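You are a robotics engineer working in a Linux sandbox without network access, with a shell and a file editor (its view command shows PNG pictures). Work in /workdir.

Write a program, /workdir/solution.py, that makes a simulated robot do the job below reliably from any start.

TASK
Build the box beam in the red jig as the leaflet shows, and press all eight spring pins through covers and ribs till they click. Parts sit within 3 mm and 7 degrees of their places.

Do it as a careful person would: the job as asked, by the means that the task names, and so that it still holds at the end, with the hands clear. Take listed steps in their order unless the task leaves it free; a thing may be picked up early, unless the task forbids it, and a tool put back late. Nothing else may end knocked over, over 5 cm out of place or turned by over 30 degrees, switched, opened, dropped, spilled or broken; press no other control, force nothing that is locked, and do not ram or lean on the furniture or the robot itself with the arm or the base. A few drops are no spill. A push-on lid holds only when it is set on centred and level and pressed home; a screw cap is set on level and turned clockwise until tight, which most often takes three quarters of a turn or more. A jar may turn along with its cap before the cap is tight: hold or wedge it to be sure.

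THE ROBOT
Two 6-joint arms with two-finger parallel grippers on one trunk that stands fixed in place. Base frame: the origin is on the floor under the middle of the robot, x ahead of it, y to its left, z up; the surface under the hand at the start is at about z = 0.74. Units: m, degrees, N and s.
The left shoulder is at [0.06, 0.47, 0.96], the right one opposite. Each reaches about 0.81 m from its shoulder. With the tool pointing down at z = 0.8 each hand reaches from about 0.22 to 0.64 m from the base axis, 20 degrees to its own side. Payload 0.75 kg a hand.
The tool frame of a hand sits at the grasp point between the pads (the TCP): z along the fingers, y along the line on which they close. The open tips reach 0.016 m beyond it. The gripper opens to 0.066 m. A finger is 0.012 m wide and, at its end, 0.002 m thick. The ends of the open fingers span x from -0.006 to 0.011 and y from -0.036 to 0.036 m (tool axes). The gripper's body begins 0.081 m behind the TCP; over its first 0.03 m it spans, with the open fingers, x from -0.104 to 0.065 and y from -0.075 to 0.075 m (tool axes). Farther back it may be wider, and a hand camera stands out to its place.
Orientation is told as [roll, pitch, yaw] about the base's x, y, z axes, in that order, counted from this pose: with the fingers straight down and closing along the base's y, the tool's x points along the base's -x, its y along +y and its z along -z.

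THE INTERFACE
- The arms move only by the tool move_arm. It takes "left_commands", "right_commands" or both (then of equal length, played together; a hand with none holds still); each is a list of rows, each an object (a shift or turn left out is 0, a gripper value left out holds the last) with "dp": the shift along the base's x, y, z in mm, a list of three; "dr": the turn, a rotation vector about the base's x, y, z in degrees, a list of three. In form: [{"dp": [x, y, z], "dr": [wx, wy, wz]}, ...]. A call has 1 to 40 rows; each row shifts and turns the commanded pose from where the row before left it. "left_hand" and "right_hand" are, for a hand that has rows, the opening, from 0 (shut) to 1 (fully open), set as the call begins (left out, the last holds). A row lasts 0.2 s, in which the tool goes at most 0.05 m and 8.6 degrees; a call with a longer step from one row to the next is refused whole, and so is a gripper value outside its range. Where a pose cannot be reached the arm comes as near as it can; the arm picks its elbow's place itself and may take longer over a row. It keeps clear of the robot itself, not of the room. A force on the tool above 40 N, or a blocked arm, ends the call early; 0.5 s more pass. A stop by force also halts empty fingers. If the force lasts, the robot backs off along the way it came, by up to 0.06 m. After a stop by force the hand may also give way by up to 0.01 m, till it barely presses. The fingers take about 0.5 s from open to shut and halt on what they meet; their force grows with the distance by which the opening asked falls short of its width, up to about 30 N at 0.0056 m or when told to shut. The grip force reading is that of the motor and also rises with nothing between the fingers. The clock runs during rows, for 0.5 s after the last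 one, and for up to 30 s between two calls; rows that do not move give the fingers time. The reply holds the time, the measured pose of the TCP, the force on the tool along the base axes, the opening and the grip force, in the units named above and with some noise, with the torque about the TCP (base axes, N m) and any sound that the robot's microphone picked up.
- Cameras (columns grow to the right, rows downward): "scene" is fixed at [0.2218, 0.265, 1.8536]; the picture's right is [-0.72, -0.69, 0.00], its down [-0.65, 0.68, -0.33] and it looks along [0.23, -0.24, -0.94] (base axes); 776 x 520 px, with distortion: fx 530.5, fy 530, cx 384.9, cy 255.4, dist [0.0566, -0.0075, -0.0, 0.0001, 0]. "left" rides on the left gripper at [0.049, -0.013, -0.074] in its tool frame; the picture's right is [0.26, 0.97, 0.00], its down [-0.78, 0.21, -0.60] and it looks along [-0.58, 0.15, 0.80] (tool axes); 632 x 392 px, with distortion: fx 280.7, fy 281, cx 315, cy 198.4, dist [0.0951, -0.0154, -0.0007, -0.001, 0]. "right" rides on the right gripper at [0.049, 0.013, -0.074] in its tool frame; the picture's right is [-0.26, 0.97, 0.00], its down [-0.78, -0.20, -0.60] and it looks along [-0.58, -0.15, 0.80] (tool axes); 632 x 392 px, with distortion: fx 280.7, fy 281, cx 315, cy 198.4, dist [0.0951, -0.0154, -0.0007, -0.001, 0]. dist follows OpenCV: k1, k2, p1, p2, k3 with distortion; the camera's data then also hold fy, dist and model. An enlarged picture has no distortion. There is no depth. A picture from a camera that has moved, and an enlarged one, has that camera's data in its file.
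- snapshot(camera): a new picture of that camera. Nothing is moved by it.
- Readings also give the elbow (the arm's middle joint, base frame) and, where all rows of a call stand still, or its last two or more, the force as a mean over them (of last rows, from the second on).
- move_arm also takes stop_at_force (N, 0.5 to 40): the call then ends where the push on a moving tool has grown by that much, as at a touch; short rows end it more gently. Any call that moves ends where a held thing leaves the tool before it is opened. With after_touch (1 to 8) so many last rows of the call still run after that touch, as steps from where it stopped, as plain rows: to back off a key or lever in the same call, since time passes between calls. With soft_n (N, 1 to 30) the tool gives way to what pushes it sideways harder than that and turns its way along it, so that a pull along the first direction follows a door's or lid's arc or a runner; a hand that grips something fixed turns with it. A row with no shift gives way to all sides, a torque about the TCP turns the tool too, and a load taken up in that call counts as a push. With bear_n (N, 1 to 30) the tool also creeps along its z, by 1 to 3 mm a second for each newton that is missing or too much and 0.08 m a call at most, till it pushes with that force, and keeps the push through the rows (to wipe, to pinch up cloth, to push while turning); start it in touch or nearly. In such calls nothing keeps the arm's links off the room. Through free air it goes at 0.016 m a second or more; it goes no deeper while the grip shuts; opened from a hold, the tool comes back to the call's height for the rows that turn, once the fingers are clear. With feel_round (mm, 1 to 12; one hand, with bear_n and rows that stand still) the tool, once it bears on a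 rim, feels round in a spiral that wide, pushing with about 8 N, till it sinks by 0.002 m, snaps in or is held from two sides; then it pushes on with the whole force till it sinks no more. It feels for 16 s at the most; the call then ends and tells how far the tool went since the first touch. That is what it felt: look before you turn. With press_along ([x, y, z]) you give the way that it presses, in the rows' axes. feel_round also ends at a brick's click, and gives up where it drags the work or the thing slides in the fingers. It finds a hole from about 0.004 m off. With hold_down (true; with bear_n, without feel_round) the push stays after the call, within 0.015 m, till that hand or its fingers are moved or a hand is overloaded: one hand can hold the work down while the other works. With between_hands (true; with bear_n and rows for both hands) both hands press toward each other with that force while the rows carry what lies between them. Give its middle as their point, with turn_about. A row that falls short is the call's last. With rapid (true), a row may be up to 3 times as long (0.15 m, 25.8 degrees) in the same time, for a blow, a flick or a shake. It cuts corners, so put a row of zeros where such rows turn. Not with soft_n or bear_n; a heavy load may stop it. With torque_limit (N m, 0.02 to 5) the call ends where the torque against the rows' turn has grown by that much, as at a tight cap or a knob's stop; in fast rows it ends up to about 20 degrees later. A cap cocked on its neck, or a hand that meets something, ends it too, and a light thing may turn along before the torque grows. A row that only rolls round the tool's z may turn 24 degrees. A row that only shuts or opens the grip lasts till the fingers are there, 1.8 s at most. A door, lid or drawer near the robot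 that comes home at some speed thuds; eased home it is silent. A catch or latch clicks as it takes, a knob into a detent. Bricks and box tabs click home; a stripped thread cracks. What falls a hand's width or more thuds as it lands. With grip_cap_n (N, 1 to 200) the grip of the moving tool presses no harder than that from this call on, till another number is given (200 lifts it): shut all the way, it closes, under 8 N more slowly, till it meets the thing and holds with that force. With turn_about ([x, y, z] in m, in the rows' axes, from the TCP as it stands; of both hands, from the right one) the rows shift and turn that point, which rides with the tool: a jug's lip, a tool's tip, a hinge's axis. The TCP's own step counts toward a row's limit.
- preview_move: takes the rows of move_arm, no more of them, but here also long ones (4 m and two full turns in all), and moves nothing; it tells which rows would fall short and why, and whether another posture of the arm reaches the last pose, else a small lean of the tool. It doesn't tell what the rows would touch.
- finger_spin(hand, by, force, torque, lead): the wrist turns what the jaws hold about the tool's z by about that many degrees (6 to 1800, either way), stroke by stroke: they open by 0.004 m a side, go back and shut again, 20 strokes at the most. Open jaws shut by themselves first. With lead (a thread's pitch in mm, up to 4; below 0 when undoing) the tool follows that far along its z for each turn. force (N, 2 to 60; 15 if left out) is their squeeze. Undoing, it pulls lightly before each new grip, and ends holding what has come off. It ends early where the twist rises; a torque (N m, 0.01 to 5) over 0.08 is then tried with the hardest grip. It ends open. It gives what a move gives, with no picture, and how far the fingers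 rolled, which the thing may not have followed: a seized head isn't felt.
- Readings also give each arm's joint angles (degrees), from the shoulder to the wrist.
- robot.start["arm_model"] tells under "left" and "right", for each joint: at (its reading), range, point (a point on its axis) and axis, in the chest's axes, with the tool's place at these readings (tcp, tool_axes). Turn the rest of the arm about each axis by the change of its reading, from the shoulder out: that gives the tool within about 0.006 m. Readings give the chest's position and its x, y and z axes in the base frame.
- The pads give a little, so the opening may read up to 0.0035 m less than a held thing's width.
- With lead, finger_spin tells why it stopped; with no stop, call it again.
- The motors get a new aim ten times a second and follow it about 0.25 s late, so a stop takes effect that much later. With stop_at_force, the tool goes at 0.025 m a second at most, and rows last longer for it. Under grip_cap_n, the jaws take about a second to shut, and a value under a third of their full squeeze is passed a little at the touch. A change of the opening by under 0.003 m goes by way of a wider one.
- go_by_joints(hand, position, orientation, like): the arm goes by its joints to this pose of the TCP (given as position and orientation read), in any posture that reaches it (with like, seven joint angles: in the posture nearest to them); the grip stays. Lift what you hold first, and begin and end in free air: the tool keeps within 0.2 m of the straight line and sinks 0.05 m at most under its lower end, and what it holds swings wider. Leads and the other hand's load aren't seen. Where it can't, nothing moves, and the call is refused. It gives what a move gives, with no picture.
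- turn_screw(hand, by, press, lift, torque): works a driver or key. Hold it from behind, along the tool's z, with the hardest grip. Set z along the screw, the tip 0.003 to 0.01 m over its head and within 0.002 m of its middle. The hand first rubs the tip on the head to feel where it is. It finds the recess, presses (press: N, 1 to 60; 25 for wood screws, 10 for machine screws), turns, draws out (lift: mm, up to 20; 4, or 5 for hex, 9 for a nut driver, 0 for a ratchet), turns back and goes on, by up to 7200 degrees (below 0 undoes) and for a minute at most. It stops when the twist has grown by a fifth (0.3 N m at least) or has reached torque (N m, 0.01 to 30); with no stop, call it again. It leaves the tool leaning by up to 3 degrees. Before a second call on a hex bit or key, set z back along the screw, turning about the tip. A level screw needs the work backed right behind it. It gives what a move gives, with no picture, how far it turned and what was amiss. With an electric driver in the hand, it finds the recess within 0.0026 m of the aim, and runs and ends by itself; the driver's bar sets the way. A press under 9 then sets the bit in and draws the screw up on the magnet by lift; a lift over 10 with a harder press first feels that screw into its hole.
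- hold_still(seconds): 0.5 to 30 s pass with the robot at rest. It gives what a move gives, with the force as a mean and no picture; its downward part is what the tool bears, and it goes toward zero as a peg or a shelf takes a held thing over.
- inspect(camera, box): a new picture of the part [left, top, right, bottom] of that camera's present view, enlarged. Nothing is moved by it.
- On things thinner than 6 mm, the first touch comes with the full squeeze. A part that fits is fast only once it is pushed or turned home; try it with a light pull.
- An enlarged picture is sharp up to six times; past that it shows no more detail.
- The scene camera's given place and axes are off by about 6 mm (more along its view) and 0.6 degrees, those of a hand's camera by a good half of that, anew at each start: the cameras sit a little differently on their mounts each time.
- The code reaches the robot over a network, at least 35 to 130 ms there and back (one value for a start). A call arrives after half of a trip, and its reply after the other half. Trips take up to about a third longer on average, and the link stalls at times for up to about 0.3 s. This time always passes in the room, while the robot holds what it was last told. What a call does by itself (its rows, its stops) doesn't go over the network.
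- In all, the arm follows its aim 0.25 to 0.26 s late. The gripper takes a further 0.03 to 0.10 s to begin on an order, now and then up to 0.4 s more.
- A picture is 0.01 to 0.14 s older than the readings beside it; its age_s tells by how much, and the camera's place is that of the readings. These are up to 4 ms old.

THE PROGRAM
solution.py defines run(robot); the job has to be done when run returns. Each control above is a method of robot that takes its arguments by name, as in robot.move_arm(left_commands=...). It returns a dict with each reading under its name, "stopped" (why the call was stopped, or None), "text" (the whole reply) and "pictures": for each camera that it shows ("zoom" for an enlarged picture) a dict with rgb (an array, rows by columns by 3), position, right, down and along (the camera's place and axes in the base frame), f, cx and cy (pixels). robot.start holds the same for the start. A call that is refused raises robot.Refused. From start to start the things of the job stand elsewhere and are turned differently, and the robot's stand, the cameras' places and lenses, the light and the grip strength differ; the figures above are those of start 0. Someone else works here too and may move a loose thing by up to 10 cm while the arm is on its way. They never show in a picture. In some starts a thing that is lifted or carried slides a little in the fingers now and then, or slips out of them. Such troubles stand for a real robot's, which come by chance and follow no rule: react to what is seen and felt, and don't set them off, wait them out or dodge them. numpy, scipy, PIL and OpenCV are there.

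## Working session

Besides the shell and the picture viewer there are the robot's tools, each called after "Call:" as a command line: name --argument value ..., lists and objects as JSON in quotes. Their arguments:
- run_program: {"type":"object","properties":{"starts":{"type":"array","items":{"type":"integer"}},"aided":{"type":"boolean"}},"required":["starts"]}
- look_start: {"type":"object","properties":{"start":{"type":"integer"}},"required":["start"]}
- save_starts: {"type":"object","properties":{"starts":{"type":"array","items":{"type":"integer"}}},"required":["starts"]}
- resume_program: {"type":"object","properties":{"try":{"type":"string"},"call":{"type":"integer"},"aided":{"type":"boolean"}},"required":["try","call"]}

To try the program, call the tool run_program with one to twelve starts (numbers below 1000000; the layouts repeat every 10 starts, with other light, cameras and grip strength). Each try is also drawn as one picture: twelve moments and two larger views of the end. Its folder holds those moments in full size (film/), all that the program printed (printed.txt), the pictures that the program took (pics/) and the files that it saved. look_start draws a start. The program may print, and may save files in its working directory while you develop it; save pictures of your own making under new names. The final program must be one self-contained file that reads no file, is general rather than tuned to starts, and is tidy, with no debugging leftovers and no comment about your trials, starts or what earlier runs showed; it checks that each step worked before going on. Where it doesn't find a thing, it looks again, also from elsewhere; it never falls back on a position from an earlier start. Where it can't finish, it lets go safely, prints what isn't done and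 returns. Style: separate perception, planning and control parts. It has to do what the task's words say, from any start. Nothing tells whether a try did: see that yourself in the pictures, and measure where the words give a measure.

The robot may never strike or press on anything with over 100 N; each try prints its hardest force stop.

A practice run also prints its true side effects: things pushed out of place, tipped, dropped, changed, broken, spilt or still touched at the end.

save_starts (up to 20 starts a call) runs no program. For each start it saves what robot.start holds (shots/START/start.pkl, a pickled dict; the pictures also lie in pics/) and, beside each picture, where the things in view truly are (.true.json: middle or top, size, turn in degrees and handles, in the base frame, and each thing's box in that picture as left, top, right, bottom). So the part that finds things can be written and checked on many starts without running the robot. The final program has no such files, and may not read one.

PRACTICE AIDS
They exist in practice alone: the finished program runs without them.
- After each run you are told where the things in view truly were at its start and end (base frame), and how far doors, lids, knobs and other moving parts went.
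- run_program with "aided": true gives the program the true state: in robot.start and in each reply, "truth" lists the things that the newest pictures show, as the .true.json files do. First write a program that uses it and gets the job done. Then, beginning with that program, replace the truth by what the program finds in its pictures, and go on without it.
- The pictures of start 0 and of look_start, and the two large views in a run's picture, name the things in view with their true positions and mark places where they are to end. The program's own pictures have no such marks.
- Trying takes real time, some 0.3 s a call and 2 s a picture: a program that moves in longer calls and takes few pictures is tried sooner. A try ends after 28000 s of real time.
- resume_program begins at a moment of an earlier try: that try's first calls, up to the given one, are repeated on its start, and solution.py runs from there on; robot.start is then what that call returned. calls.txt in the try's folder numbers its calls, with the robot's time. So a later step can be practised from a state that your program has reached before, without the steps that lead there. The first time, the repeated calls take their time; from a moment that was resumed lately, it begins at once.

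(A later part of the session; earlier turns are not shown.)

```bash
cd /workdir && cat src/h_skills.py
```

```text
# ======================================================================================
# CONTROL: handling the parts
# ======================================================================================

FINGERTIPS = np.array([2.5, 0, 16])
PIN_PROBES = [np.zeros(3)] + [radius * about_z(angle)[:, 0] for radius, angles in
                              ((2.2, (0, 180, 60, 240, 120, 300)), (3.8, (30, 210, 90, 270, 150, 330))) for angle in angles]
PIN_PRESSES = (4, 8, 11, 14, 17, 20, 24)


class Hands:
    """Picks parts up, passes them on, sets them down and builds them in. A step that fails raises a Setback."""

    def __init__(self, bench):
        self.bench = bench

    def visit(self, thing, side, approach, opening):
        """Brings a hand near a part that lies about, and takes a close look. Gives the arm and how far the part was off."""
        bench, arm, before = self.bench, self.bench.summon(side), thing.at
        lookout = stand_off(arm.model, shifted(thing.at @ approach, 10 * Z), arm.carried(opening), bench.room())
        arm.travel(lookout, bench.room(), opening)
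        if not bench.recognise(arm.look(), thing):
            thing.state = "lost"
            bench.refuted.append((thing.kind, thing.at))
            raise Setback(f"the {thing.kind.name} is not where it was")
        return arm, gap(before, thing.at)

    def pick_up(self, thing, move):
        """Takes a part. Leaves it if a close look shows that the planned grasp won't do."""
        arm, surprise = self.visit(thing, move.side, move.approach, move.opening)
        if np.linalg.norm(surprise[3:]) > 30 or not move.still_fits(arm.model, thing.kind, thing.at, self.bench.room(thing)):
            return
        tool = thing.at @ move.approach
        arm.glide(shifted(tool, HOVER * Z), shifted(tool, 11 * Z), opening=move.opening)
        arm.lower(tool, FINGERTIPS, (4, 0), 3, f"the fingers don't get down beside the {thing.kind.name}")
        self.close_on(arm, thing, move.grasp)
        arm.glide(shifted(arm.tool, HOVER * Z))
        self.check_hold(arm, arm.look())

    def push(self, thing, push):
        """Slides a part over the table with the shut fingers."""
        arm, surprise = self.visit(thing, push.side, push.approach, 30)
        if np.linalg.norm(surprise) > 8:
            return
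        tool = thing.at @ push.approach
        arm.glide(shifted(tool, HOVER * Z), shifted(tool, 11 * Z), opening=0)
        arm.lower(tool, FINGERTIPS, (4, 0), 3, f"the fingers don't get down beside the {thing.kind.name}")
        arm.glide(shifted(tool, push.way), free=False)
        arm.glide(shifted(arm.tool, HOVER * Z - 4 * unit(push.way)), free=False)
        thing.at = push.outcome
        self.bench.survey()

    def close_on(self, arm, thing, grasp):
        """Shuts the fingers on a part, which turns and shifts it to lie square between them."""
        opening, in_hand = arm.opening, inverse(arm.tool) @ thing.at
        arm.grip(0)
        width = arm.width
        if not grasp.matches(width):
            arm.grip(opening)
            raise Setback(f"the fingers shut to {width:.0f} mm on the {thing.kind.name}")
        closing, pinched = in_hand[:3, :3] @ grasp.tool[:3, 1], carry(in_hand, grasp.point)
        square = turn(unit(np.cross(closing, Y)) * angle_between(closing, Y))
        thing.in_hand = pose(pinched * [1, 0, 1], square) @ shifted(in_hand, -pinched)
        arm.load, thing.state, thing.grasp = thing, "held", grasp

    def check_hold(self, arm, view):
        """Sees how the part sits in the fingers now."""
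        thing = arm.load
        spreads = [thing.slip_doubt(arm.tool, *slip) for slip in ((0.6, 0.8, 0.6), (3, 6, 2), (8, 25, 4))]
        screens = [(other.kind.shape, other.at) for other in self.bench.of(None, "set")]
        fit = likeliest_fit([view], thing.kind, arm.tool @ thing.in_hand, spreads, screens)
        if not (fit.shows(thing.kind) and arm.holds_something()):
            raise Setback(f"the {thing.kind.name} is not seen in the fingers")
        thing.at, thing.in_hand = fit.at, inverse(arm.tool) @ fit.at

    def let_go(self, arm, state):
        """Opens the fingers as far as there is room, and lifts the hand off the part."""
        thing, room = arm.load, self.bench.room()
        thing.at, thing.state, arm.load = arm.tool @ thing.in_hand, state, None
        openings = [min(thing.grasp.width + spare, FULL_OPENING) for spare in SPARES + (4,)]
        roomy = [opening for opening in openings if all(
            room.clearance(hand_shape(opening, arm.side), shifted(arm.tool, rise * Z), 2) > 1.5 for rise in (0, 10, 24))]
        arm.grip((roomy + openings[-1:])[0])
        self.withdraw(arm)

    def withdraw(self, arm):
        above = raised(arm.model, shifted(arm.tool, HOVER * Z), np.zeros((1, 3)), 0)
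        arm.glide(above, stand_off(arm.model, above, arm.carried(), self.bench.room(), 25))

    def set_down(self, arm, destination):
        """Puts the held part on the table. Keeps it if it turns out to have slipped far."""
        thing, before = arm.load, arm.load.in_hand
        arm.travel(shifted(destination @ inverse(thing.in_hand), HOVER * Z), self.bench.room())
        self.check_hold(arm, arm.look())
        if np.linalg.norm(gap(before, thing.in_hand)) > 6:
            return
        tool, point = destination @ inverse(thing.in_hand), thing.kind.middle(thing.in_hand)
        arm.glide(shifted(tool, 22 * Z), shifted(tool, 9 * Z))
        arm.step_to(tool, point, 3)
        arm.step_to(tool, point, -1, free=False)
        self.let_go(arm, "loose")
        thing.at = shifted(destination, (thing.kind.middle(thing.at) - thing.kind.middle(destination)) * [1, 1, 0])
        thing.failures = 0

    def discard(self, arm):
        """Lowers a part onto free table, however it sits in the fingers, and lets it go."""
        tool = dropping_tool(arm.model, arm.load.kind, self.bench.room(), self.bench.table_edge)
        arm.travel(shifted(tool, 75 * Z), self.bench.room())
        for height in range(66, 0, -7):
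            arm.step_to(tool, FINGERTIPS, height, free=False)
            if arm.height(tool, FINGERTIPS) > height + 3.5:
                break
        self.let_go(arm, "lost")

    def back_off(self, arm):
        """After a setback: lifts the hand clear, and sees whether it still holds its part."""
        if arm.load and not arm.holds_something():
            arm.load.at, arm.load.state, arm.load = arm.tool @ arm.load.in_hand, "lost", None
        arm.glide(raised(arm.model, arm.tool, np.zeros((1, 3)), arm.tool[2, 3] + 45), free=False)
        if arm.load:
            try:
                self.check_hold(arm, arm.look())
            except Setback:
                self.discard(arm)

    def hand_over(self, giver, move):
        """Holds the part out; the other hand looks at it, comes along its fingers and takes it."""
        bench, thing, taker = self.bench, giver.load, self.bench.other(giver)
        giver.travel(move.destination @ inverse(thing.in_hand), bench.room())
        self.check_hold(giver, giver.look())
        tool, opening = thing.at @ move.taker.approach, min(thing.grasp.width + 16, FULL_OPENING)
        taker.travel(shifted(tool, -90 * tool[:3, 2]), bench.room_for(taker), move.taker.opening)
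        try:
            taker.glide(shifted(tool, -45 * tool[:3, 2]))
            fit = fit_shape([taker.look()], thing.kind.shape, thing.at, doubt(3, 1), [(fingers_shape(giver.width), giver.tool)])
            if fit.support < 0.35:
                raise Setback(f"the {taker.side} hand doesn't see the {thing.kind.name} that is held out")
            thing.at, tool = fit.at, fit.at @ move.taker.approach
            taker.glide(shifted(tool, -25 * tool[:3, 2]), tool)
            taker.nudge(taker.miss(tool, 16 * Z))
            self.close_on(taker, thing, move.taker.grasp)
            giver.load = None
            giver.grip(opening)
        finally:
            idle = taker if giver.load else giver
            idle.glide(shifted(idle.tool, -90 * idle.tool[:3, 2]))
            bench.park(idle)
        self.check_hold(taker, taker.look())

    def look_across(self, holder, destination):
        """The other hand looks at a part that is held over its place, from a side that the holder's camera lacks.

        Gives the pose to aim at, which makes up for what the holder's camera has got wrong.
        """
        bench, thing, other = self.bench, holder.load, self.bench.other(holder)
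        tool = best_view(other.model, thing.kind.middle(thing.at), (240, 300, 380), bench.room_for(other),
                         lambda sight: 5 * (1 - abs(sight @ holder.tool[:3, 1])))
        if tool is None:
            return destination
        other.travel(tool, bench.room_for(other), FULL_OPENING)
        holder.take(other.reply)
        thing.at = holder.tool @ thing.in_hand
        view = bench.true_up(other.look(), destination)
        close = other.look(view.box_round(thing.kind.shape, thing.at, 3))
        close.camera = view.camera
        bench.park(other)
        slip, sight = thing.slip_doubt(holder.tool, 4, 8, 1.0), np.r_[unit(thing.at[:3, 3] - close.camera[:3, 3]), 0, 0, 0]
        spread = slip + doubt(0.6, 0.3) + 9 * np.outer(sight, sight)
        fit = fit_shape([close], thing.kind.shape, thing.at, spread, [(fingers_shape(holder.width), holder.tool)])
        if not fit.shows(thing.kind):
            return destination
        return destination @ inverse(nudged(thing.at, slip @ np.linalg.solve(spread, gap(thing.at, fit.at)))) @ thing.at

    def aim_at(self, arm, aim):
        """Looks at the held part and at the beam; gives a pose in the beam as this arm has to aim at it."""
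        view = arm.look()
        self.check_hold(arm, view)
        return self.bench.seen_place(view, aim)

    def build_in(self, arm, goal, destination):
        """Puts the held part in its place. Keeps it if it turns out to have slipped far."""
        bench, thing, before = self.bench, arm.load, arm.load.in_hand
        above = shifted(destination @ inverse(thing.in_hand), (goal.rise + 10) * Z)
        arm.travel(stand_off(arm.model, above, arm.carried(), bench.room(), 25), bench.room())
        place = self.aim_at(arm, destination)
        if np.linalg.norm(gap(before, thing.in_hand)) > 6:
            return
        aim, arm.sounds = destination, []
        if thing.kind is BAFFLE or thing.kind is not CHANNEL and thing.failures % 2:
            aim = self.look_across(arm, destination)
        {COVER: self.slip_in, PIN: self.plug_in}.get(thing.kind, self.lower_in)(arm, goal, place @ inverse(destination) @ aim, aim)
        self.let_go(arm, "perched")
        self.check_set(arm, thing, destination)

    def lower_in(self, arm, goal, place, aim):
        """Lowers a channel, rib or baffle between its guides, which take it the last bit of the way."""
        thing = arm.load
        arm.line_up(place @ inverse(thing.in_hand), thing.in_hand[:3, 3], goal.rise + 3, 3.0 if thing.kind is CHANNEL else 1.0)
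        tool, foot = self.aim_at(arm, aim) @ inverse(thing.in_hand), thing.in_hand[:3, 3]
        heights, leeway = ((13, 10), 11.5) if thing.kind is CHANNEL else ((36, 19, 8), 8)
        arm.lower(tool, foot, heights, 4, f"the {thing.kind.name} is held up")
        arm.lower(tool, foot, [0], leeway, f"the {thing.kind.name} is held up")

    def slip_in(self, arm, goal, place, aim):
        """A cover has no lead-in. It goes in askew and leans on the middle baffle, then on the near wall."""
        thing = arm.load
        inward = unit(aim[:3, 0] * [1, 1, 0]) * np.sign((self.bench.of(JIG)[0].at - aim)[:3, 3] @ aim[:3, 0])
        near = unit(aim[:3, 1] * [1, 1, 0]) * -np.sign(aim[0, 1])

        def askew(along, aside, pitch, roll):
            step = np.r_[along * inward + aside * near, np.cross(Z, pitch * inward + roll * near)]
            return nudged(place, step) @ inverse(thing.in_hand)

        arm.line_up(askew(-3, -2, 5, 6), thing.in_hand[:3, 3], 41, 1.5)
        place, foot = self.aim_at(arm, aim), thing.in_hand[:3, 3]
        arm.lower(askew(-3, -2, 5, 6), foot, (34, 28), 3, "the cover doesn't get past the middle baffle")
        arm.lower(askew(0.8, -2, 5, 6), foot, (26, 18), 3, "the cover doesn't get past the end baffle")
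        arm.glide(shifted(askew(0, -2, 0, 6), 13 * Z), free=False)
        place, foot = self.aim_at(arm, aim), thing.in_hand[:3, 3]
        arm.lower(askew(0, -2, 0, 6), foot, (10, 6), 2, "the cover doesn't get past the near wall")
        arm.lower(askew(0, 3, 0, 6), foot, (4.5, 2.5), 3, "the cover doesn't get down on the ribs")

    def plug_in(self, arm, goal, place, aim):
        """Probes for the hole with the pin's tip, then presses the pin in."""
        thing, surface = arm.load, goal.rise
        arm.line_up(place @ inverse(thing.in_hand), thing.in_hand[:3, 3], goal.rise + 4, 0.8)
        tool, tip = self.aim_at(arm, aim) @ inverse(thing.in_hand), thing.in_hand[:3, 3]
        for offset in PIN_PROBES[:7 + 6 * (thing.failures > 1)]:
            probe = shifted(tool, offset)
            if offset.any():
                arm.line_up(probe, tip, goal.rise + 4, 0.8)
            arm.step_to(probe, tip, goal.rise + 1)
            arm.step_to(probe, tip, goal.rise - 3, free=False)
            arm.press(PIN_PRESSES[0])
            surface = max(surface, arm.height(probe, tip))
            if arm.height(probe, tip) < surface - 2.7:
                return self.press_in(arm, probe, tip)
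        raise Setback("the pin doesn't find its hole")

    def press_in(self, arm, home, point):
        """Bears down on a pin ever harder, till it snaps or a point of the tool has passed its place in the home pose."""
        for force in PIN_PRESSES[1:]:
            if "snap" not in arm.sounds and arm.height(home, point) > -2:
                arm.press(force)
        arm.press(0)

    def press_home(self, thing, destination):
        """Pinches the plunger of a pin that stands in its hole, and bears down on its collar."""
        bench = self.bench
        move = pressing_move([arm.model for arm in bench.arms], destination, bench.room(thing))
        if move is None:
            raise Setback("no hand gets at the standing pin")
        arm, standing = bench.summon(move.side), thing.at[2, 3] - destination[2, 3]
        above = shifted(destination @ move.approach, (standing + 10) * Z)
        arm.travel(stand_off(arm.model, above, arm.carried(move.opening), bench.room(), 25), bench.room(), move.opening)
        home, point = bench.seen_place(arm.look(), destination) @ move.approach, carry(inverse(move.approach), move.grasp.point)
        arm.line_up(home, point, standing + 10, 1.2)
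        arm.lower(home, point, (standing + 5, standing + 1.5), 3, "the fingers don't get down beside the plunger")
        arm.sounds = []
        arm.grip(0)
        try:
            self.press_in(arm, home, point)
        finally:
            arm.grip(move.opening)
        self.withdraw(arm)
        self.check_set(arm, thing, destination)

    def check_set(self, arm, thing, destination):
        """Looks from two sides, or three if in doubt, whether a part that was let go sits in its place."""
        bench, kind = self.bench, thing.kind
        snapped = kind is PIN and "snap" in arm.sounds
        views = [] if snapped else [bench.true_up(arm.look(), destination)]
        for _ in range(0 if snapped else 2):
            view = bench.look_at(kind.middle(destination), 45, views)
            views += [bench.true_up(view, destination)] if view else []
            fit = likeliest_fit(views, kind, destination, [doubt(0.6, 0.8), doubt(3, 5), doubt(8, 15)], bench.shapes(thing))
            if fit.shows(kind) and kind.agree(fit.at, destination):
                break
        if snapped or fit.shows(kind) and kind.agree(fit.at, destination):
            thing.at, thing.state = fit.at if kind is CHANNEL else destination, "set"
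        elif fit.shows(kind):
            thing.at = fit.at
            raise Setback(f"the {kind.name} isn't home")
        else:
            thing.state = "lost"
            raise Setback(f"the {kind.name} is not seen in its place")
```

```bash
cd /workdir && cat src/c1_fitting.py src/c2_survey.py
```

```text
# ======================================================================================
# PERCEPTION: pictures, and shapes fitted to their edges
# ======================================================================================


class View:
    """A picture without distortion, with its camera's pose (x right, y down, z along the view)."""

    DIRECTIONS = 8

    def __init__(self, picture, camera=None):
        self.f, self.middle = picture["f"], np.array([picture["cx"], picture["cy"]])
        self.rgb = picture["rgb"]
        if "dist" in picture:
            lens = np.array([[self.f, 0, picture["cx"]], [0, picture["fy"], picture["cy"]], [0, 0, 1]])
            plain = np.array([[self.f, 0, picture["cx"]], [0, self.f, picture["cy"]], [0, 0, 1]])
            maps = cv2.initUndistortRectifyMap(lens, np.array(picture["dist"]), None, plain,
                                               self.rgb.shape[1::-1], cv2.CV_32FC1)
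            self.rgb = cv2.remap(self.rgb, *maps, cv2.INTER_LINEAR, borderMode=cv2.BORDER_REPLICATE)
        self.size = np.array(self.rgb.shape[1::-1])
        self.camera = told_camera(picture) if camera is None else camera
        self.screens, self.seen = [], np.ones(self.size[::-1], bool)
        self._slopes, self._maps = None, {}

    def lens(self):
        return np.array([[self.f, 0, self.middle[0]], [0, self.f, self.middle[1]], [0, 0, 1]])

    def round_about(self, shape, at, margin):
        """The part of the picture that shows a shape, with a margin in pixels."""
        pixels = self.project(carry(at, shape.corners()))
        low = np.clip(pixels.min(0) - margin, 0, self.size - 32).astype(int)
        high = np.clip(pixels.max(0) + margin, low + 32, self.size).astype(int)
        part = View({"f": self.f, "cx": self.middle[0] - low[0], "cy": self.middle[1] - low[1],
                     "rgb": self.rgb[low[1]:high[1], low[0]:high[0]]}, self.camera)
        part.screens = self.screens
        return part

    def box_round(self, shape, at, zoom):
        """The box of an enlarged picture that has a shape in its middle."""
        pixels = self.project(carry(at, shape.corners())).clip(0, self.size)
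        size = self.size * np.clip(((np.ptp(pixels, axis=0) + 30) / self.size).max(), 1 / zoom, 1)
        corner = np.clip((pixels.min(0) + pixels.max(0) - size) / 2, 0, self.size - size)
        return np.r_[corner, corner + size].astype(int).tolist()

    def project(self, points):
        local = carry(inverse(self.camera), points)
        return self.middle + self.f * local[..., :2] / np.maximum(local[..., 2:], 1.0)

    def shows(self, pixels, border=3):
        return ((pixels > border) & (pixels < self.size - 1 - border)).all(-1)

    def on_level(self, pixels, height):
        """Where the rays of these pixels meet a level plane."""
        flat = (np.asarray(pixels, float) - self.middle) / self.f
        rays = np.concatenate([flat, np.ones_like(flat[..., :1])], -1) @ self.camera[:3, :3].T
        return self.camera[:3, 3] + rays * (height - self.camera[2, 3]) / np.minimum(rays[..., 2:], -1e-3)

    def hidden(self, points, screens, margin):
        """Which points lie behind one of the screens, each a (shape, pose)."""
        out = np.zeros(len(points), bool)
        for shape, at in screens:
            back = inverse(at)
            rest = np.flatnonzero(~out)
            out[rest] = shape.hides(carry(back, points[rest]), carry(back, self.camera[:3, 3]), margin)
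        return out

    def slopes(self):
        """Slopes of the colours' logarithms along columns and rows, in units of the picture's grain."""
        if self._slopes is None:
            level = cv2.GaussianBlur(np.log(self.rgb.astype(np.float32) + 30), (0, 0), 0.8)
            pair = [cv2.Sobel(level, -1, 1, 0) / 8, cv2.Sobel(level, -1, 0, 1) / 8]
            grain = np.median(np.sqrt((pair[0][::3, ::3] ** 2 + pair[1][::3, ::3] ** 2).sum(-1)))
            self._slopes = [s / max(4 * float(grain), 0.02) for s in pair]
        return self._slopes

    def edge_maps(self, shrink):
        """For each direction, how much of an edge lies near each cell of shrink x shrink pixels."""
        if shrink not in self._maps:
            gx, gy = self.slopes()
            xx, xy, yy = (cv2.transform(a, np.ones((1, 3), np.float32)) for a in (gx * gx, gx * gy, gy * gy))
            strength = np.sqrt(xx + yy)
            strength = np.maximum(strength - 0.3, 0) / (strength + 1)
            bins = np.rint(np.arctan2(2 * xy, xx - yy) / (2 * np.pi) * self.DIRECTIONS).astype(int) % self.DIRECTIONS
            cell = np.ones((shrink, shrink), np.uint8)
            maps = [cv2.dilate(strength * (bins == k), cell)[shrink // 2::shrink, shrink // 2::shrink]
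                    for k in range(self.DIRECTIONS)]
            maps = [np.maximum(maps[k], 0.6 * np.maximum(maps[k - 1], maps[(k + 1) % self.DIRECTIONS]))
                    for k in range(self.DIRECTIONS)]
            self._maps[shrink] = np.array([cv2.GaussianBlur(np.pad(m, 1), (0, 0), 0.7) for m in maps])
        return self._maps[shrink]


def told_camera(picture):
    axes = np.column_stack([picture["right"], picture["down"], picture["along"]])
    return pose(1000 * np.asarray(picture["position"]), Rotation.from_matrix(axes).as_matrix())


class Trace:
    """Points on those edges of a shape that one view sees when the shape has about the given pose."""

    def __init__(self, view, shape, at, screens=(), count=350):
        self.view = view
        edges = shape.edges_from(carry(inverse(at), view.camera[:3, 3]))
        ends = carry(at, edges)
        depth = np.maximum(((ends - view.camera[:3, 3]) @ view.camera[:3, 2]).mean(1), 30)
        pixels = view.project(ends)
        length = np.minimum(np.linalg.norm(pixels[:, 1] - pixels[:, 0], axis=1),
                            np.linalg.norm(edges[:, 1] - edges[:, 0], axis=1) * view.f / depth * 1.5)
        spacing = np.clip(length.sum() / (4 * count), 3.0, 9.0)
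        many = np.where(length > 0.8, np.ceil(length / spacing), 0).astype(int)
        edge = np.repeat(np.arange(len(edges)), many)
        part = (np.arange(len(edge)) - np.repeat(np.cumsum(many) - many, many) + 0.5) / many[edge]
        along = edges[edge, 1] - edges[edge, 0]
        points = edges[edge, 0] + part[:, None] * along
        world = carry(at, points)
        keep = np.flatnonzero(view.shows(view.project(world)) & ((world - view.camera[:3, 3]) @ view.camera[:3, 2] > 20))
        keep = keep[~view.hidden(world[keep], view.screens, 1.0)]
        keep = keep[~view.hidden(world[keep], [(shape, at)], -0.12)]
        keep = keep[~view.hidden(world[keep], screens, -0.12)]
        self.points, self.along = points[keep], along[keep] / np.linalg.norm(along[keep], axis=1, keepdims=True)
        self.weight = (length / np.maximum(many, 1) / spacing)[edge[keep]]
        self.weight /= np.maximum(self._overlaps(at, spacing) @ self.weight, 1)

    def _overlaps(self, at, spacing):
        """How far each two points stand for the same piece of line in the picture."""
        pixels, normal = (a.astype(np.float32) for a in self.linearise(at)[:2])
        across, along = (np.abs(way @ pixels.T - (way * pixels).sum(1)[:, None]) for way in (normal, normal[:, ::-1] * [1, -1]))
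        return np.maximum(1 - along / spacing, 0) * (across < 1.5) * (np.abs(normal @ normal.T) > 0.9)

    def linearise(self, at):
        """Pixels, edge normals, and the pixels' change with a nudge of the pose."""
        camera = self.view.camera
        arm = self.points @ at[:3, :3].T
        local = (arm + at[:3, 3] - camera[:3, 3]) @ camera[:3, :3]
        flat = local[:, :2] / local[:, 2:]
        by_shift = (camera[:3, :2].T[None] - flat[:, :, None] * camera[:3, 2]) * (self.view.f / local[:, 2, None, None])
        by_turn = np.cross(arm[:, None], by_shift) * (np.pi / 180)
        tangent = np.einsum("nij,nj->ni", by_shift, self.along @ at[:3, :3].T)
        normal = tangent[:, ::-1] * [1, -1] / np.maximum(np.linalg.norm(tangent, axis=1, keepdims=True), 1e-9)
        return self.view.middle + self.view.f * flat, normal, np.concatenate([by_shift, by_turn], 2)

    def match(self, pixels, normal, reach):
        """For each point the offset along its normal to the likeliest edge within reach, and its strength."""
        half = int(np.ceil(2 * reach)) + 1
        offsets = np.arange(-half, half + 1, dtype=np.float32)
        probes = (pixels[:, None] + offsets[:, None] * normal[:, None]).astype(np.float32)
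        gx, gy = (cv2.remap(s, probes, None, cv2.INTER_LINEAR) for s in self.view.slopes())
        nx, ny = (normal[:, k, None, None].astype(np.float32) for k in (0, 1))
        across = np.sqrt(((gx * nx + gy * ny) ** 2).sum(-1))
        clean = np.maximum(across - 1.5 * np.sqrt(((gy * nx - gx * ny) ** 2).sum(-1)), 0)[:, 1:-1]
        before, here, after = across[:, :-2], across[:, 1:-1], across[:, 2:]
        strength = np.where((here >= before) & (here > after), clean / (clean + 1), 0)
        best = (strength * np.exp(-0.5 * (offsets[1:-1] / reach) ** 2)).argmax(1)
        pick = (np.arange(len(best)), best)
        bend = np.minimum(before[pick] - 2 * here[pick] + after[pick], -1e-6)
        return offsets[1:-1][best] + np.clip(0.5 * (before[pick] - after[pick]) / bend, -0.5, 0.5), strength[pick]


class Fit:
    """A fitted pose, its covariance, and the share of its edges (0 to 1) that the pictures bear out.

    Its firmness is that share for the direction of shift that is borne out least.
    """

    def __init__(self, at, spread, support=0.0, firmness=0.0, points=0):
        self.at, self.spread, self.support, self.firmness, self.points = at, spread, support, firmness, points
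        self.merit = (2 * support + firmness) / 3

    def shows(self, kind):
        return self.support > kind.clarity and self.firmness > 0.72 * kind.clarity

    def differs_from(self, other):
        away = gap(other.at, self.at)
        return away @ np.linalg.solve(self.spread + other.spread, away) > 9


def doubt(shift, turns, axes=None, lever=(0, 0, 0)):
    """Covariance of a nudge from standard deviations along and about some axes. The lever leads from pivot to origin."""
    both = np.kron(np.eye(2), np.eye(3) if axes is None else axes[:3, :3])
    both[:3, 3:] = np.cross(both[3:, 3:].T, lever).T * (np.pi / 180)
    return both @ np.diag(np.r_[np.broadcast_to(shift, 3), np.broadcast_to(turns, 3)] ** 2.0) @ both.T


def refine(traces, at, guess, spread, reaches):
    """Pulls the traced edges onto the pictures' edges, within ever smaller reaches (pixels)."""
    prior = np.linalg.inv(spread)
    for reach in reaches:
        normal_matrix, pull = prior.copy(), prior @ gap(at, guess)
        found, total = np.zeros((3, 3)), 0.5 * np.eye(3)
        for trace in traces:
            pixels, normal, change = trace.linearise(at)
            offset, strength = trace.match(pixels, normal, reach)
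            rows = np.einsum("ni,nij->nj", normal, change)
            weight = trace.weight * strength / (1 + (offset / (0.7 * reach)) ** 2) * (0.25 / max(1.0, reach / 1.5))
            normal_matrix += (rows.T * weight) @ rows
            pull += rows.T @ (weight * offset)
            shifts = rows[:, :3] / np.maximum(np.linalg.norm(rows[:, :3], axis=1, keepdims=True), 1e-9)
            found += (shifts.T * trace.weight * strength * np.exp(-0.5 * (offset / 1.2) ** 2)) @ shifts
            total += (shifts.T * trace.weight) @ shifts
        at = nudged(at, np.linalg.solve(normal_matrix, pull))
    support, spare = np.trace(found) / np.trace(total), 0.01 * np.trace(total) * np.eye(3)
    firmness = np.linalg.eigvals(np.linalg.solve(total + spare, found + support * (spare + 0.5 * np.eye(3)))).real.min()
    return Fit(at, np.linalg.inv(normal_matrix), support, firmness, np.trace(total))


def likely_nudges(traces, at, spread, many):
    """Searches the doubt round a pose from coarse to fine; gives the best distinct nudges."""
    random = np.random.default_rng(1)
    root = np.linalg.cholesky(spread)
    probes = []
    for trace in traces:
        pixels, normal, change = trace.linearise(at)
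        some = random.permutation(len(pixels))[:220]
        bins = np.rint(np.arctan2(normal[some, 1], normal[some, 0]) / np.pi * View.DIRECTIONS).astype(int)
        probes.append((trace.view, pixels[some].astype(np.float32), bins % View.DIRECTIONS,
                       (change[some] @ root).astype(np.float32), trace.weight[some] * len(pixels) / len(some)))
    moves = np.concatenate([p[3].reshape(-1, 6) for p in probes])
    gains, modes = np.linalg.eigh(2 * moves.T.astype(float) @ moves / len(moves))
    gains = np.sqrt(np.maximum(gains, 1e-9))

    def scores(draws, shrink):
        total = np.zeros(len(draws))
        for view, pixels, bins, change, weight in probes:
            maps = view.edge_maps(shrink)
            cells = (pixels[:, :, None] + change @ draws.T.astype(np.float32)) / shrink + 1
            column = np.clip(cells[:, 0], 0, maps.shape[2] - 1).astype(np.int32)
            row = np.clip(cells[:, 1], 0, maps.shape[1] - 1).astype(np.int32)
            total += weight @ maps.ravel()[(bins[:, None] * maps.shape[1] + row) * maps.shape[2] + column]
        return total / sum(p[4].sum() for p in probes) * (1 - 0.006 * (draws ** 2).sum(1))

    def distinct(draws, score, apart, most):
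        places, chosen = draws @ modes * gains, []
        score = score.copy()
        while len(chosen) < most and score.max() > -1e8:
            chosen.append(score.argmax())
            score[np.linalg.norm(places - places[chosen[-1]], axis=1) < apart] = -1e9
        return draws[chosen]

    shrink = next((s for s in (2, 4, 8) if np.prod(np.maximum(3 * gains / s, 1)) < 12000), 16)
    draws = np.vstack([np.zeros(6), 1.2 * random.standard_normal((4000, 6))])
    for _ in range(2):
        best = distinct(draws, scores(draws, shrink), 1.5 * shrink, 24)
        jitter = random.standard_normal((len(best), 50, 6)) * np.minimum(0.6 * shrink / gains, 0.6)
        draws = np.vstack([best, (best[:, None] + jitter @ modes.T).reshape(-1, 6)])
    while shrink > 2:
        shrink //= 2
        best = distinct(draws, scores(draws, shrink), 2.0 * shrink, 16)
        jitter = random.standard_normal((len(best), 70, 6)) * np.minimum(0.7 * shrink / gains, 0.5)
        draws = np.vstack([best, (best[:, None] + jitter @ modes.T).reshape(-1, 6)])
    return distinct(draws, scores(draws, shrink), 3.0, many) @ root.T


def fit_shape(views, shape, guess, spread, screens=(), tries=6):
    """The pose near the guess in which the shape's edges agree best with the views."""

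    def traces_at(at):
        return [t for t in (Trace(view, shape, at, screens) for view in views) if len(t.points) >= 12]

    def merit(fit):
        away = gap(guess, fit.at)
        return fit.merit * (1 - 0.004 * away @ np.linalg.solve(spread, away))

    traces = traces_at(guess)
    if not traces:
        return Fit(guess, spread)
    fits = [refine(traces, nudged(guess, step), guess, spread, (3, 2, 1.5, 1.2))
            for step in likely_nudges(traces, guess, spread, tries)]
    finals = []
    for fit in sorted(fits, key=merit, reverse=True)[:2]:
        traces = traces_at(fit.at)
        if traces:
            finals.append(refine(traces, fit.at, guess, spread, (2.5, 2, 1.5, 1.2, 1.0)))
    return max(finals, key=merit) if finals else Fit(guess, spread)


def likeliest_fit(views, kind, guess, spreads, screens=()):
    """Fits with ever wider doubts. A wider fit counts only if the views bear it out clearly better."""
    fits = []
    for spread in spreads:
        fits.append(fit_shape(views, kind.shape, guess, spread, screens))
        top = max(fits, key=lambda fit: fit.merit)
        if len(fits) > 1 and top.merit > 0.5:
            break
    return next(fit for fit in fits if fit.merit > top.merit - (0.09 if fit.shows(kind) and not fit.differs_from(top) else 0.04))


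def top_view(views, low, high, grain):
    """Pictures from one viewpoint, joined into one that looks straight down on a patch of the table."""
    eye = views[0].camera[:3, 3]
    size = np.ceil((np.asarray(high) - low) / grain).astype(int)
    picture = {"f": (eye[2] - TABLE) / grain, "cx": (eye[0] - low[0]) / grain, "cy": (high[1] - eye[1]) / grain,
               "rgb": np.zeros((size[1], size[0], 3), np.uint8)}
    top = View(picture, pose(eye, np.diag([1.0, -1.0, -1.0])))
    top.seen = np.zeros(size[::-1], bool)
    for view in views:
        warp = view.lens() @ view.camera[:3, :3].T @ top.camera[:3, :3] @ np.linalg.inv(top.lens())
        inside = np.pad(np.ones(view.size[::-1] - 6, np.uint8), 3)
        part, inside = (cv2.warpPerspective(image, warp, size, flags=way | cv2.WARP_INVERSE_MAP)
                        for image, way in ((view.rgb, cv2.INTER_CUBIC), (inside, cv2.INTER_NEAREST)))
        top.rgb[inside > 0] = part[inside > 0]
        top.seen |= inside > 0
    return top


def colour_masks(view):
    """Where the picture has each of the things' colours, once the table's colour is taken as grey."""
    rgb = cv2.GaussianBlur(view.rgb, (0, 0), 1.0).astype(np.float32)
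    samples = rgb[::8, ::8][view.seen[::8, ::8]]
    dull = samples[(np.ptp(samples, axis=1) < 0.3 * samples.max(1)) & (samples.max(1) > 60)]
    table = np.median(dull if len(dull) > 50 else samples, axis=0)
    balanced = rgb * np.sqrt(table.mean() / table).astype(np.float32)
    hue, saturation, value = cv2.split(cv2.cvtColor(balanced, cv2.COLOR_RGB2HSV))
    value /= table.mean()
    masks = {
        "red": ((hue < 12) | (hue > 345)) & (saturation > 0.45) & (value > 0.5),
        "orange": (hue > 13) & (hue < 36) & (saturation > 0.5) & (value > 0.3),
        "gold": (hue > 38) & (hue < 70) & (saturation > np.where(value > 1.4, 0.08, 0.22)) & (value > 0.3),
        "blue": (hue > 200) & (hue < 235) & (saturation > 0.33) & (value > 0.4),
        "white": (saturation < 0.2) & (value > 1.3),
        "black": (saturation < 0.4) & (value < 0.6),
    }
    ground = cv2.resize(cv2.medianBlur(cv2.resize((value * 80).clip(0, 255).astype(np.uint8), None, fx=0.06, fy=0.06), 21),
                        view.size) / np.float32(80)
    marked = (np.abs(value - ground) > 0.2) & (saturation < 0.3)
    masks["plain"] = cv2.morphologyEx(marked.astype(np.uint8), cv2.MORPH_CLOSE, np.ones((9, 9))) > 0
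    masks["table"] = (np.abs(value - ground) < 0.2) & (np.abs(value - 1) < 0.4) & (saturation < 0.25)
    return {name: mask & view.seen for name, mask in masks.items()}


def silhouette(view, shape, at, size=None, origin=0, shrink=1):
    image = np.zeros(view.size[::-1] if size is None else size[::-1], np.uint8)
    for solid in shape.solids:
        corners = (view.project(carry(at, solid)) - origin) / shrink
        cv2.fillConvexPoly(image, cv2.convexHull(np.rint(8 * corners).clip(-1e6, 1e6).astype(np.int32)), 1, shift=3)
    return image


def outline_matches(view, mask, kind, pixel, reach, rests):
    """Resting poses near a pixel whose silhouettes cover the mask best, as (overlap, pose), the best first."""
    place = view.on_level(pixel, TABLE + 8) - 8 * Z
    scale = view.f / np.linalg.norm(place - view.camera[:3, 3])
    radius = max(np.linalg.norm(carry(rest, kind.shape.corners()), axis=1).max() for rest in rests) * scale * 1.3
    shrink = max(1.0, radius / 50)
    half, spare = int(radius / shrink) + 4, int(reach * scale / shrink) + 1
    origin = view.project(place) - half * shrink
    warp = np.c_[shrink * np.eye(2), origin - spare * shrink]
    patch = cv2.warpAffine(mask.astype(np.uint8), warp, (2 * (half + spare),) * 2,
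                           flags=cv2.INTER_NEAREST | cv2.WARP_INVERSE_MAP).astype(np.float32)
    matches = []
    for rest in rests:
        upright = len(kind.twins) > 1 and abs(rest[2, 2]) > 0.99
        for yaw in range(0, 180 if upright else 360, 6 if radius > 100 * scale else 12):
            at = level_pose(place, yaw) @ rest
            inside = silhouette(view, kind.shape, at, (2 * half, 2 * half), origin, shrink).astype(np.float32)
            rim = cv2.dilate(inside, np.ones((7, 7))) - inside
            _, overlap, _, best = cv2.minMaxLoc(cv2.matchTemplate(patch, inside - 0.7 * rim, cv2.TM_CCORR))
            moved = view.on_level(view.project(place) + (np.array(best) - spare) * shrink, TABLE)
            matches.append((overlap / max(inside.sum(), 1), shifted(at, moved - place)))
    return sorted(matches, key=lambda match: -match[0])


def lay_pin(eye, at, things):
    """A pin seen in this pose from the eye, as it would lie on the table and on the jig or the beam under it."""
    along = np.array([0, 4, 9, PIN_SHOULDER, 18, 24, 30, 35.4, PIN_COLLAR, PIN_LENGTH]) - 25
    radii = np.array([0.7, 2.1, 2.1, 6, 6, 6, 6, 7, 7, 3.5])
    middle, heading, slopes = carry(at, 25 * Z), unit(at[:3, 2] * [1, 1, 0]), np.radians(np.arange(-30, 31, 1.5))[:, None]
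    for _ in range(2):
        places = middle[:2] + along[:, None] * heading[:2]
        ground = np.max([np.full(len(along), TABLE)] + [shape.heights(there, places) for shape, there in things], axis=0)
        ground = np.where(ground > ground.min() + 13, ground.min(), ground)
        heights = (ground + radii * np.cos(slopes) - along * np.sin(slopes)).max(1)
        middle = middle + (eye - middle) * (heights.min() - middle[2]) / (eye[2] - middle[2])
    axis = heading * np.cos(slopes[heights.argmin()]) + Z * np.sin(slopes[heights.argmin()])
    level = np.cross(Z, heading)
    return pose(middle - 25 * axis, np.c_[np.cross(level, axis), level, axis])


def resting_doubt(kind, at, shift, yaw):
    """Doubt about a thing on the table. A pin may lean on something, so its height and slope are less sure."""
    if kind is not PIN:
        return doubt((shift, shift, 1.0), (0.5, 0.5, yaw))
    leaning = abs(PIN.middle(at)[2] - TABLE - 6.3) > 1.2
    return doubt((shift, shift, 1 + 2 * leaning), (2 + 6 * leaning, 2 + 6 * leaning, yaw), lever=-22 * at[:3, 2])


def best_resting_fit(view, mask, kind, pixel, reach, rests, screens):
    """The best fit of a thing that rests near a pixel, trying the poses whose silhouettes match; None if none does."""
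    guesses, fits = [], []
    for overlap, guess in outline_matches(view, mask, kind, pixel, reach, rests):
        if overlap < 0.2 or len(guesses) >= 2 + 2 * (len(rests) > 1):
            break
        if all(np.linalg.norm(gap(guess, other)[3:]) > 25 for _, other in guesses):
            guesses.append((overlap, guess))
            if kind is PIN:
                guesses.append((overlap, guess @ pose((0, 0, 51), turn(180 * X))))
    for overlap, guess in guesses:
        guess = lay_pin(view.camera[:3, 3], guess, screens) if kind is PIN else guess
        part = view.round_about(kind.shape, guess, 25)
        fits.append(fit_shape([part], kind.shape, guess, resting_doubt(kind, guess, 4, 7), screens, 3))
        fits[-1].merit += 0.25 * overlap
    return max(fits, key=lambda fit: fit.merit, default=None)


def find_resting(view, mask, kind, rests=None, screens=()):
    """All things of a kind that rest on the table where the mask shows their colour, as fits, the best first."""
    rests, mask, fits = rests or kind.rests, mask.copy(), []
    middle = view.on_level(view.size / 2, TABLE)
    area = silhouette(view, kind.shape, pose(middle) @ rests[0]).sum()
    scale = view.f / np.linalg.norm(middle - view.camera[:3, 3])
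    for _ in range(3 * kind.count + 8):
        _, labels, stats, centres = cv2.connectedComponentsWithStats(mask.astype(np.uint8))
        sizes = stats[1:, cv2.CC_STAT_AREA] / area
        if not (sizes > 0.15).any():
            break
        blob = 1 + np.argmin(np.where(sizes > 0.15, np.abs(np.log(sizes)), np.inf))
        fit = best_resting_fit(view, mask, kind, centres[blob], min(stats[blob, 2:4].max() / scale / 2, 150), rests, screens)
        spent = labels == blob
        if fit and fit.support > 0.3:
            fits.append(fit)
            covered = cv2.dilate(silhouette(view, kind.shape, fit.at), np.ones((7, 7))) > 0
            spent = covered if (covered & spent).sum() > 0.05 * area else spent
        mask &= ~spent
    fits.sort(key=lambda fit: -fit.merit)
    return [fit for k, fit in enumerate(fits) if not any(kind.overlap(fit.at, other.at) for other in fits[:k])]


def find_leaflet(view, masks):
    _, labels, stats, _ = cv2.connectedComponentsWithStats(masks["white"].astype(np.uint8))
    for blob in 1 + np.argsort(-stats[1:, cv2.CC_STAT_AREA])[:3]:
        places = view.on_level(np.argwhere(labels == blob)[::5, ::-1], TABLE)
        foot = places[places[:, 0] < places[:, 0].min() + 70]
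        if np.ptp(foot[:, 1]) > 300 and foot[:, 0].min() > 500:
            guess = pose((foot[:, 0].min() + 10, (foot[:, 1].min() + foot[:, 1].max()) / 2, TABLE))
            return fit_shape([view], LEAFLET.shape, guess, doubt((12, 15, 1), (0.5, 2, 5))).at
    return None


def find_table_edge(view):
    """The x of the table's near edge in a top view: the farthest line that runs along most of the picture."""
    across = cv2.dilate(np.abs(view.slopes()[0]).max(2), np.ones((1, 13), np.uint8))
    rows = view.size[1]
    strength = np.percentile(across[rows // 5:-rows // 5], 30, axis=0)
    places = view.on_level(np.c_[np.arange(view.size[0]), np.full(view.size[0], rows / 2)], TABLE)[:, 0]
    return max(places[(strength > 0.9) & (places < 380)], default=290.0)
```

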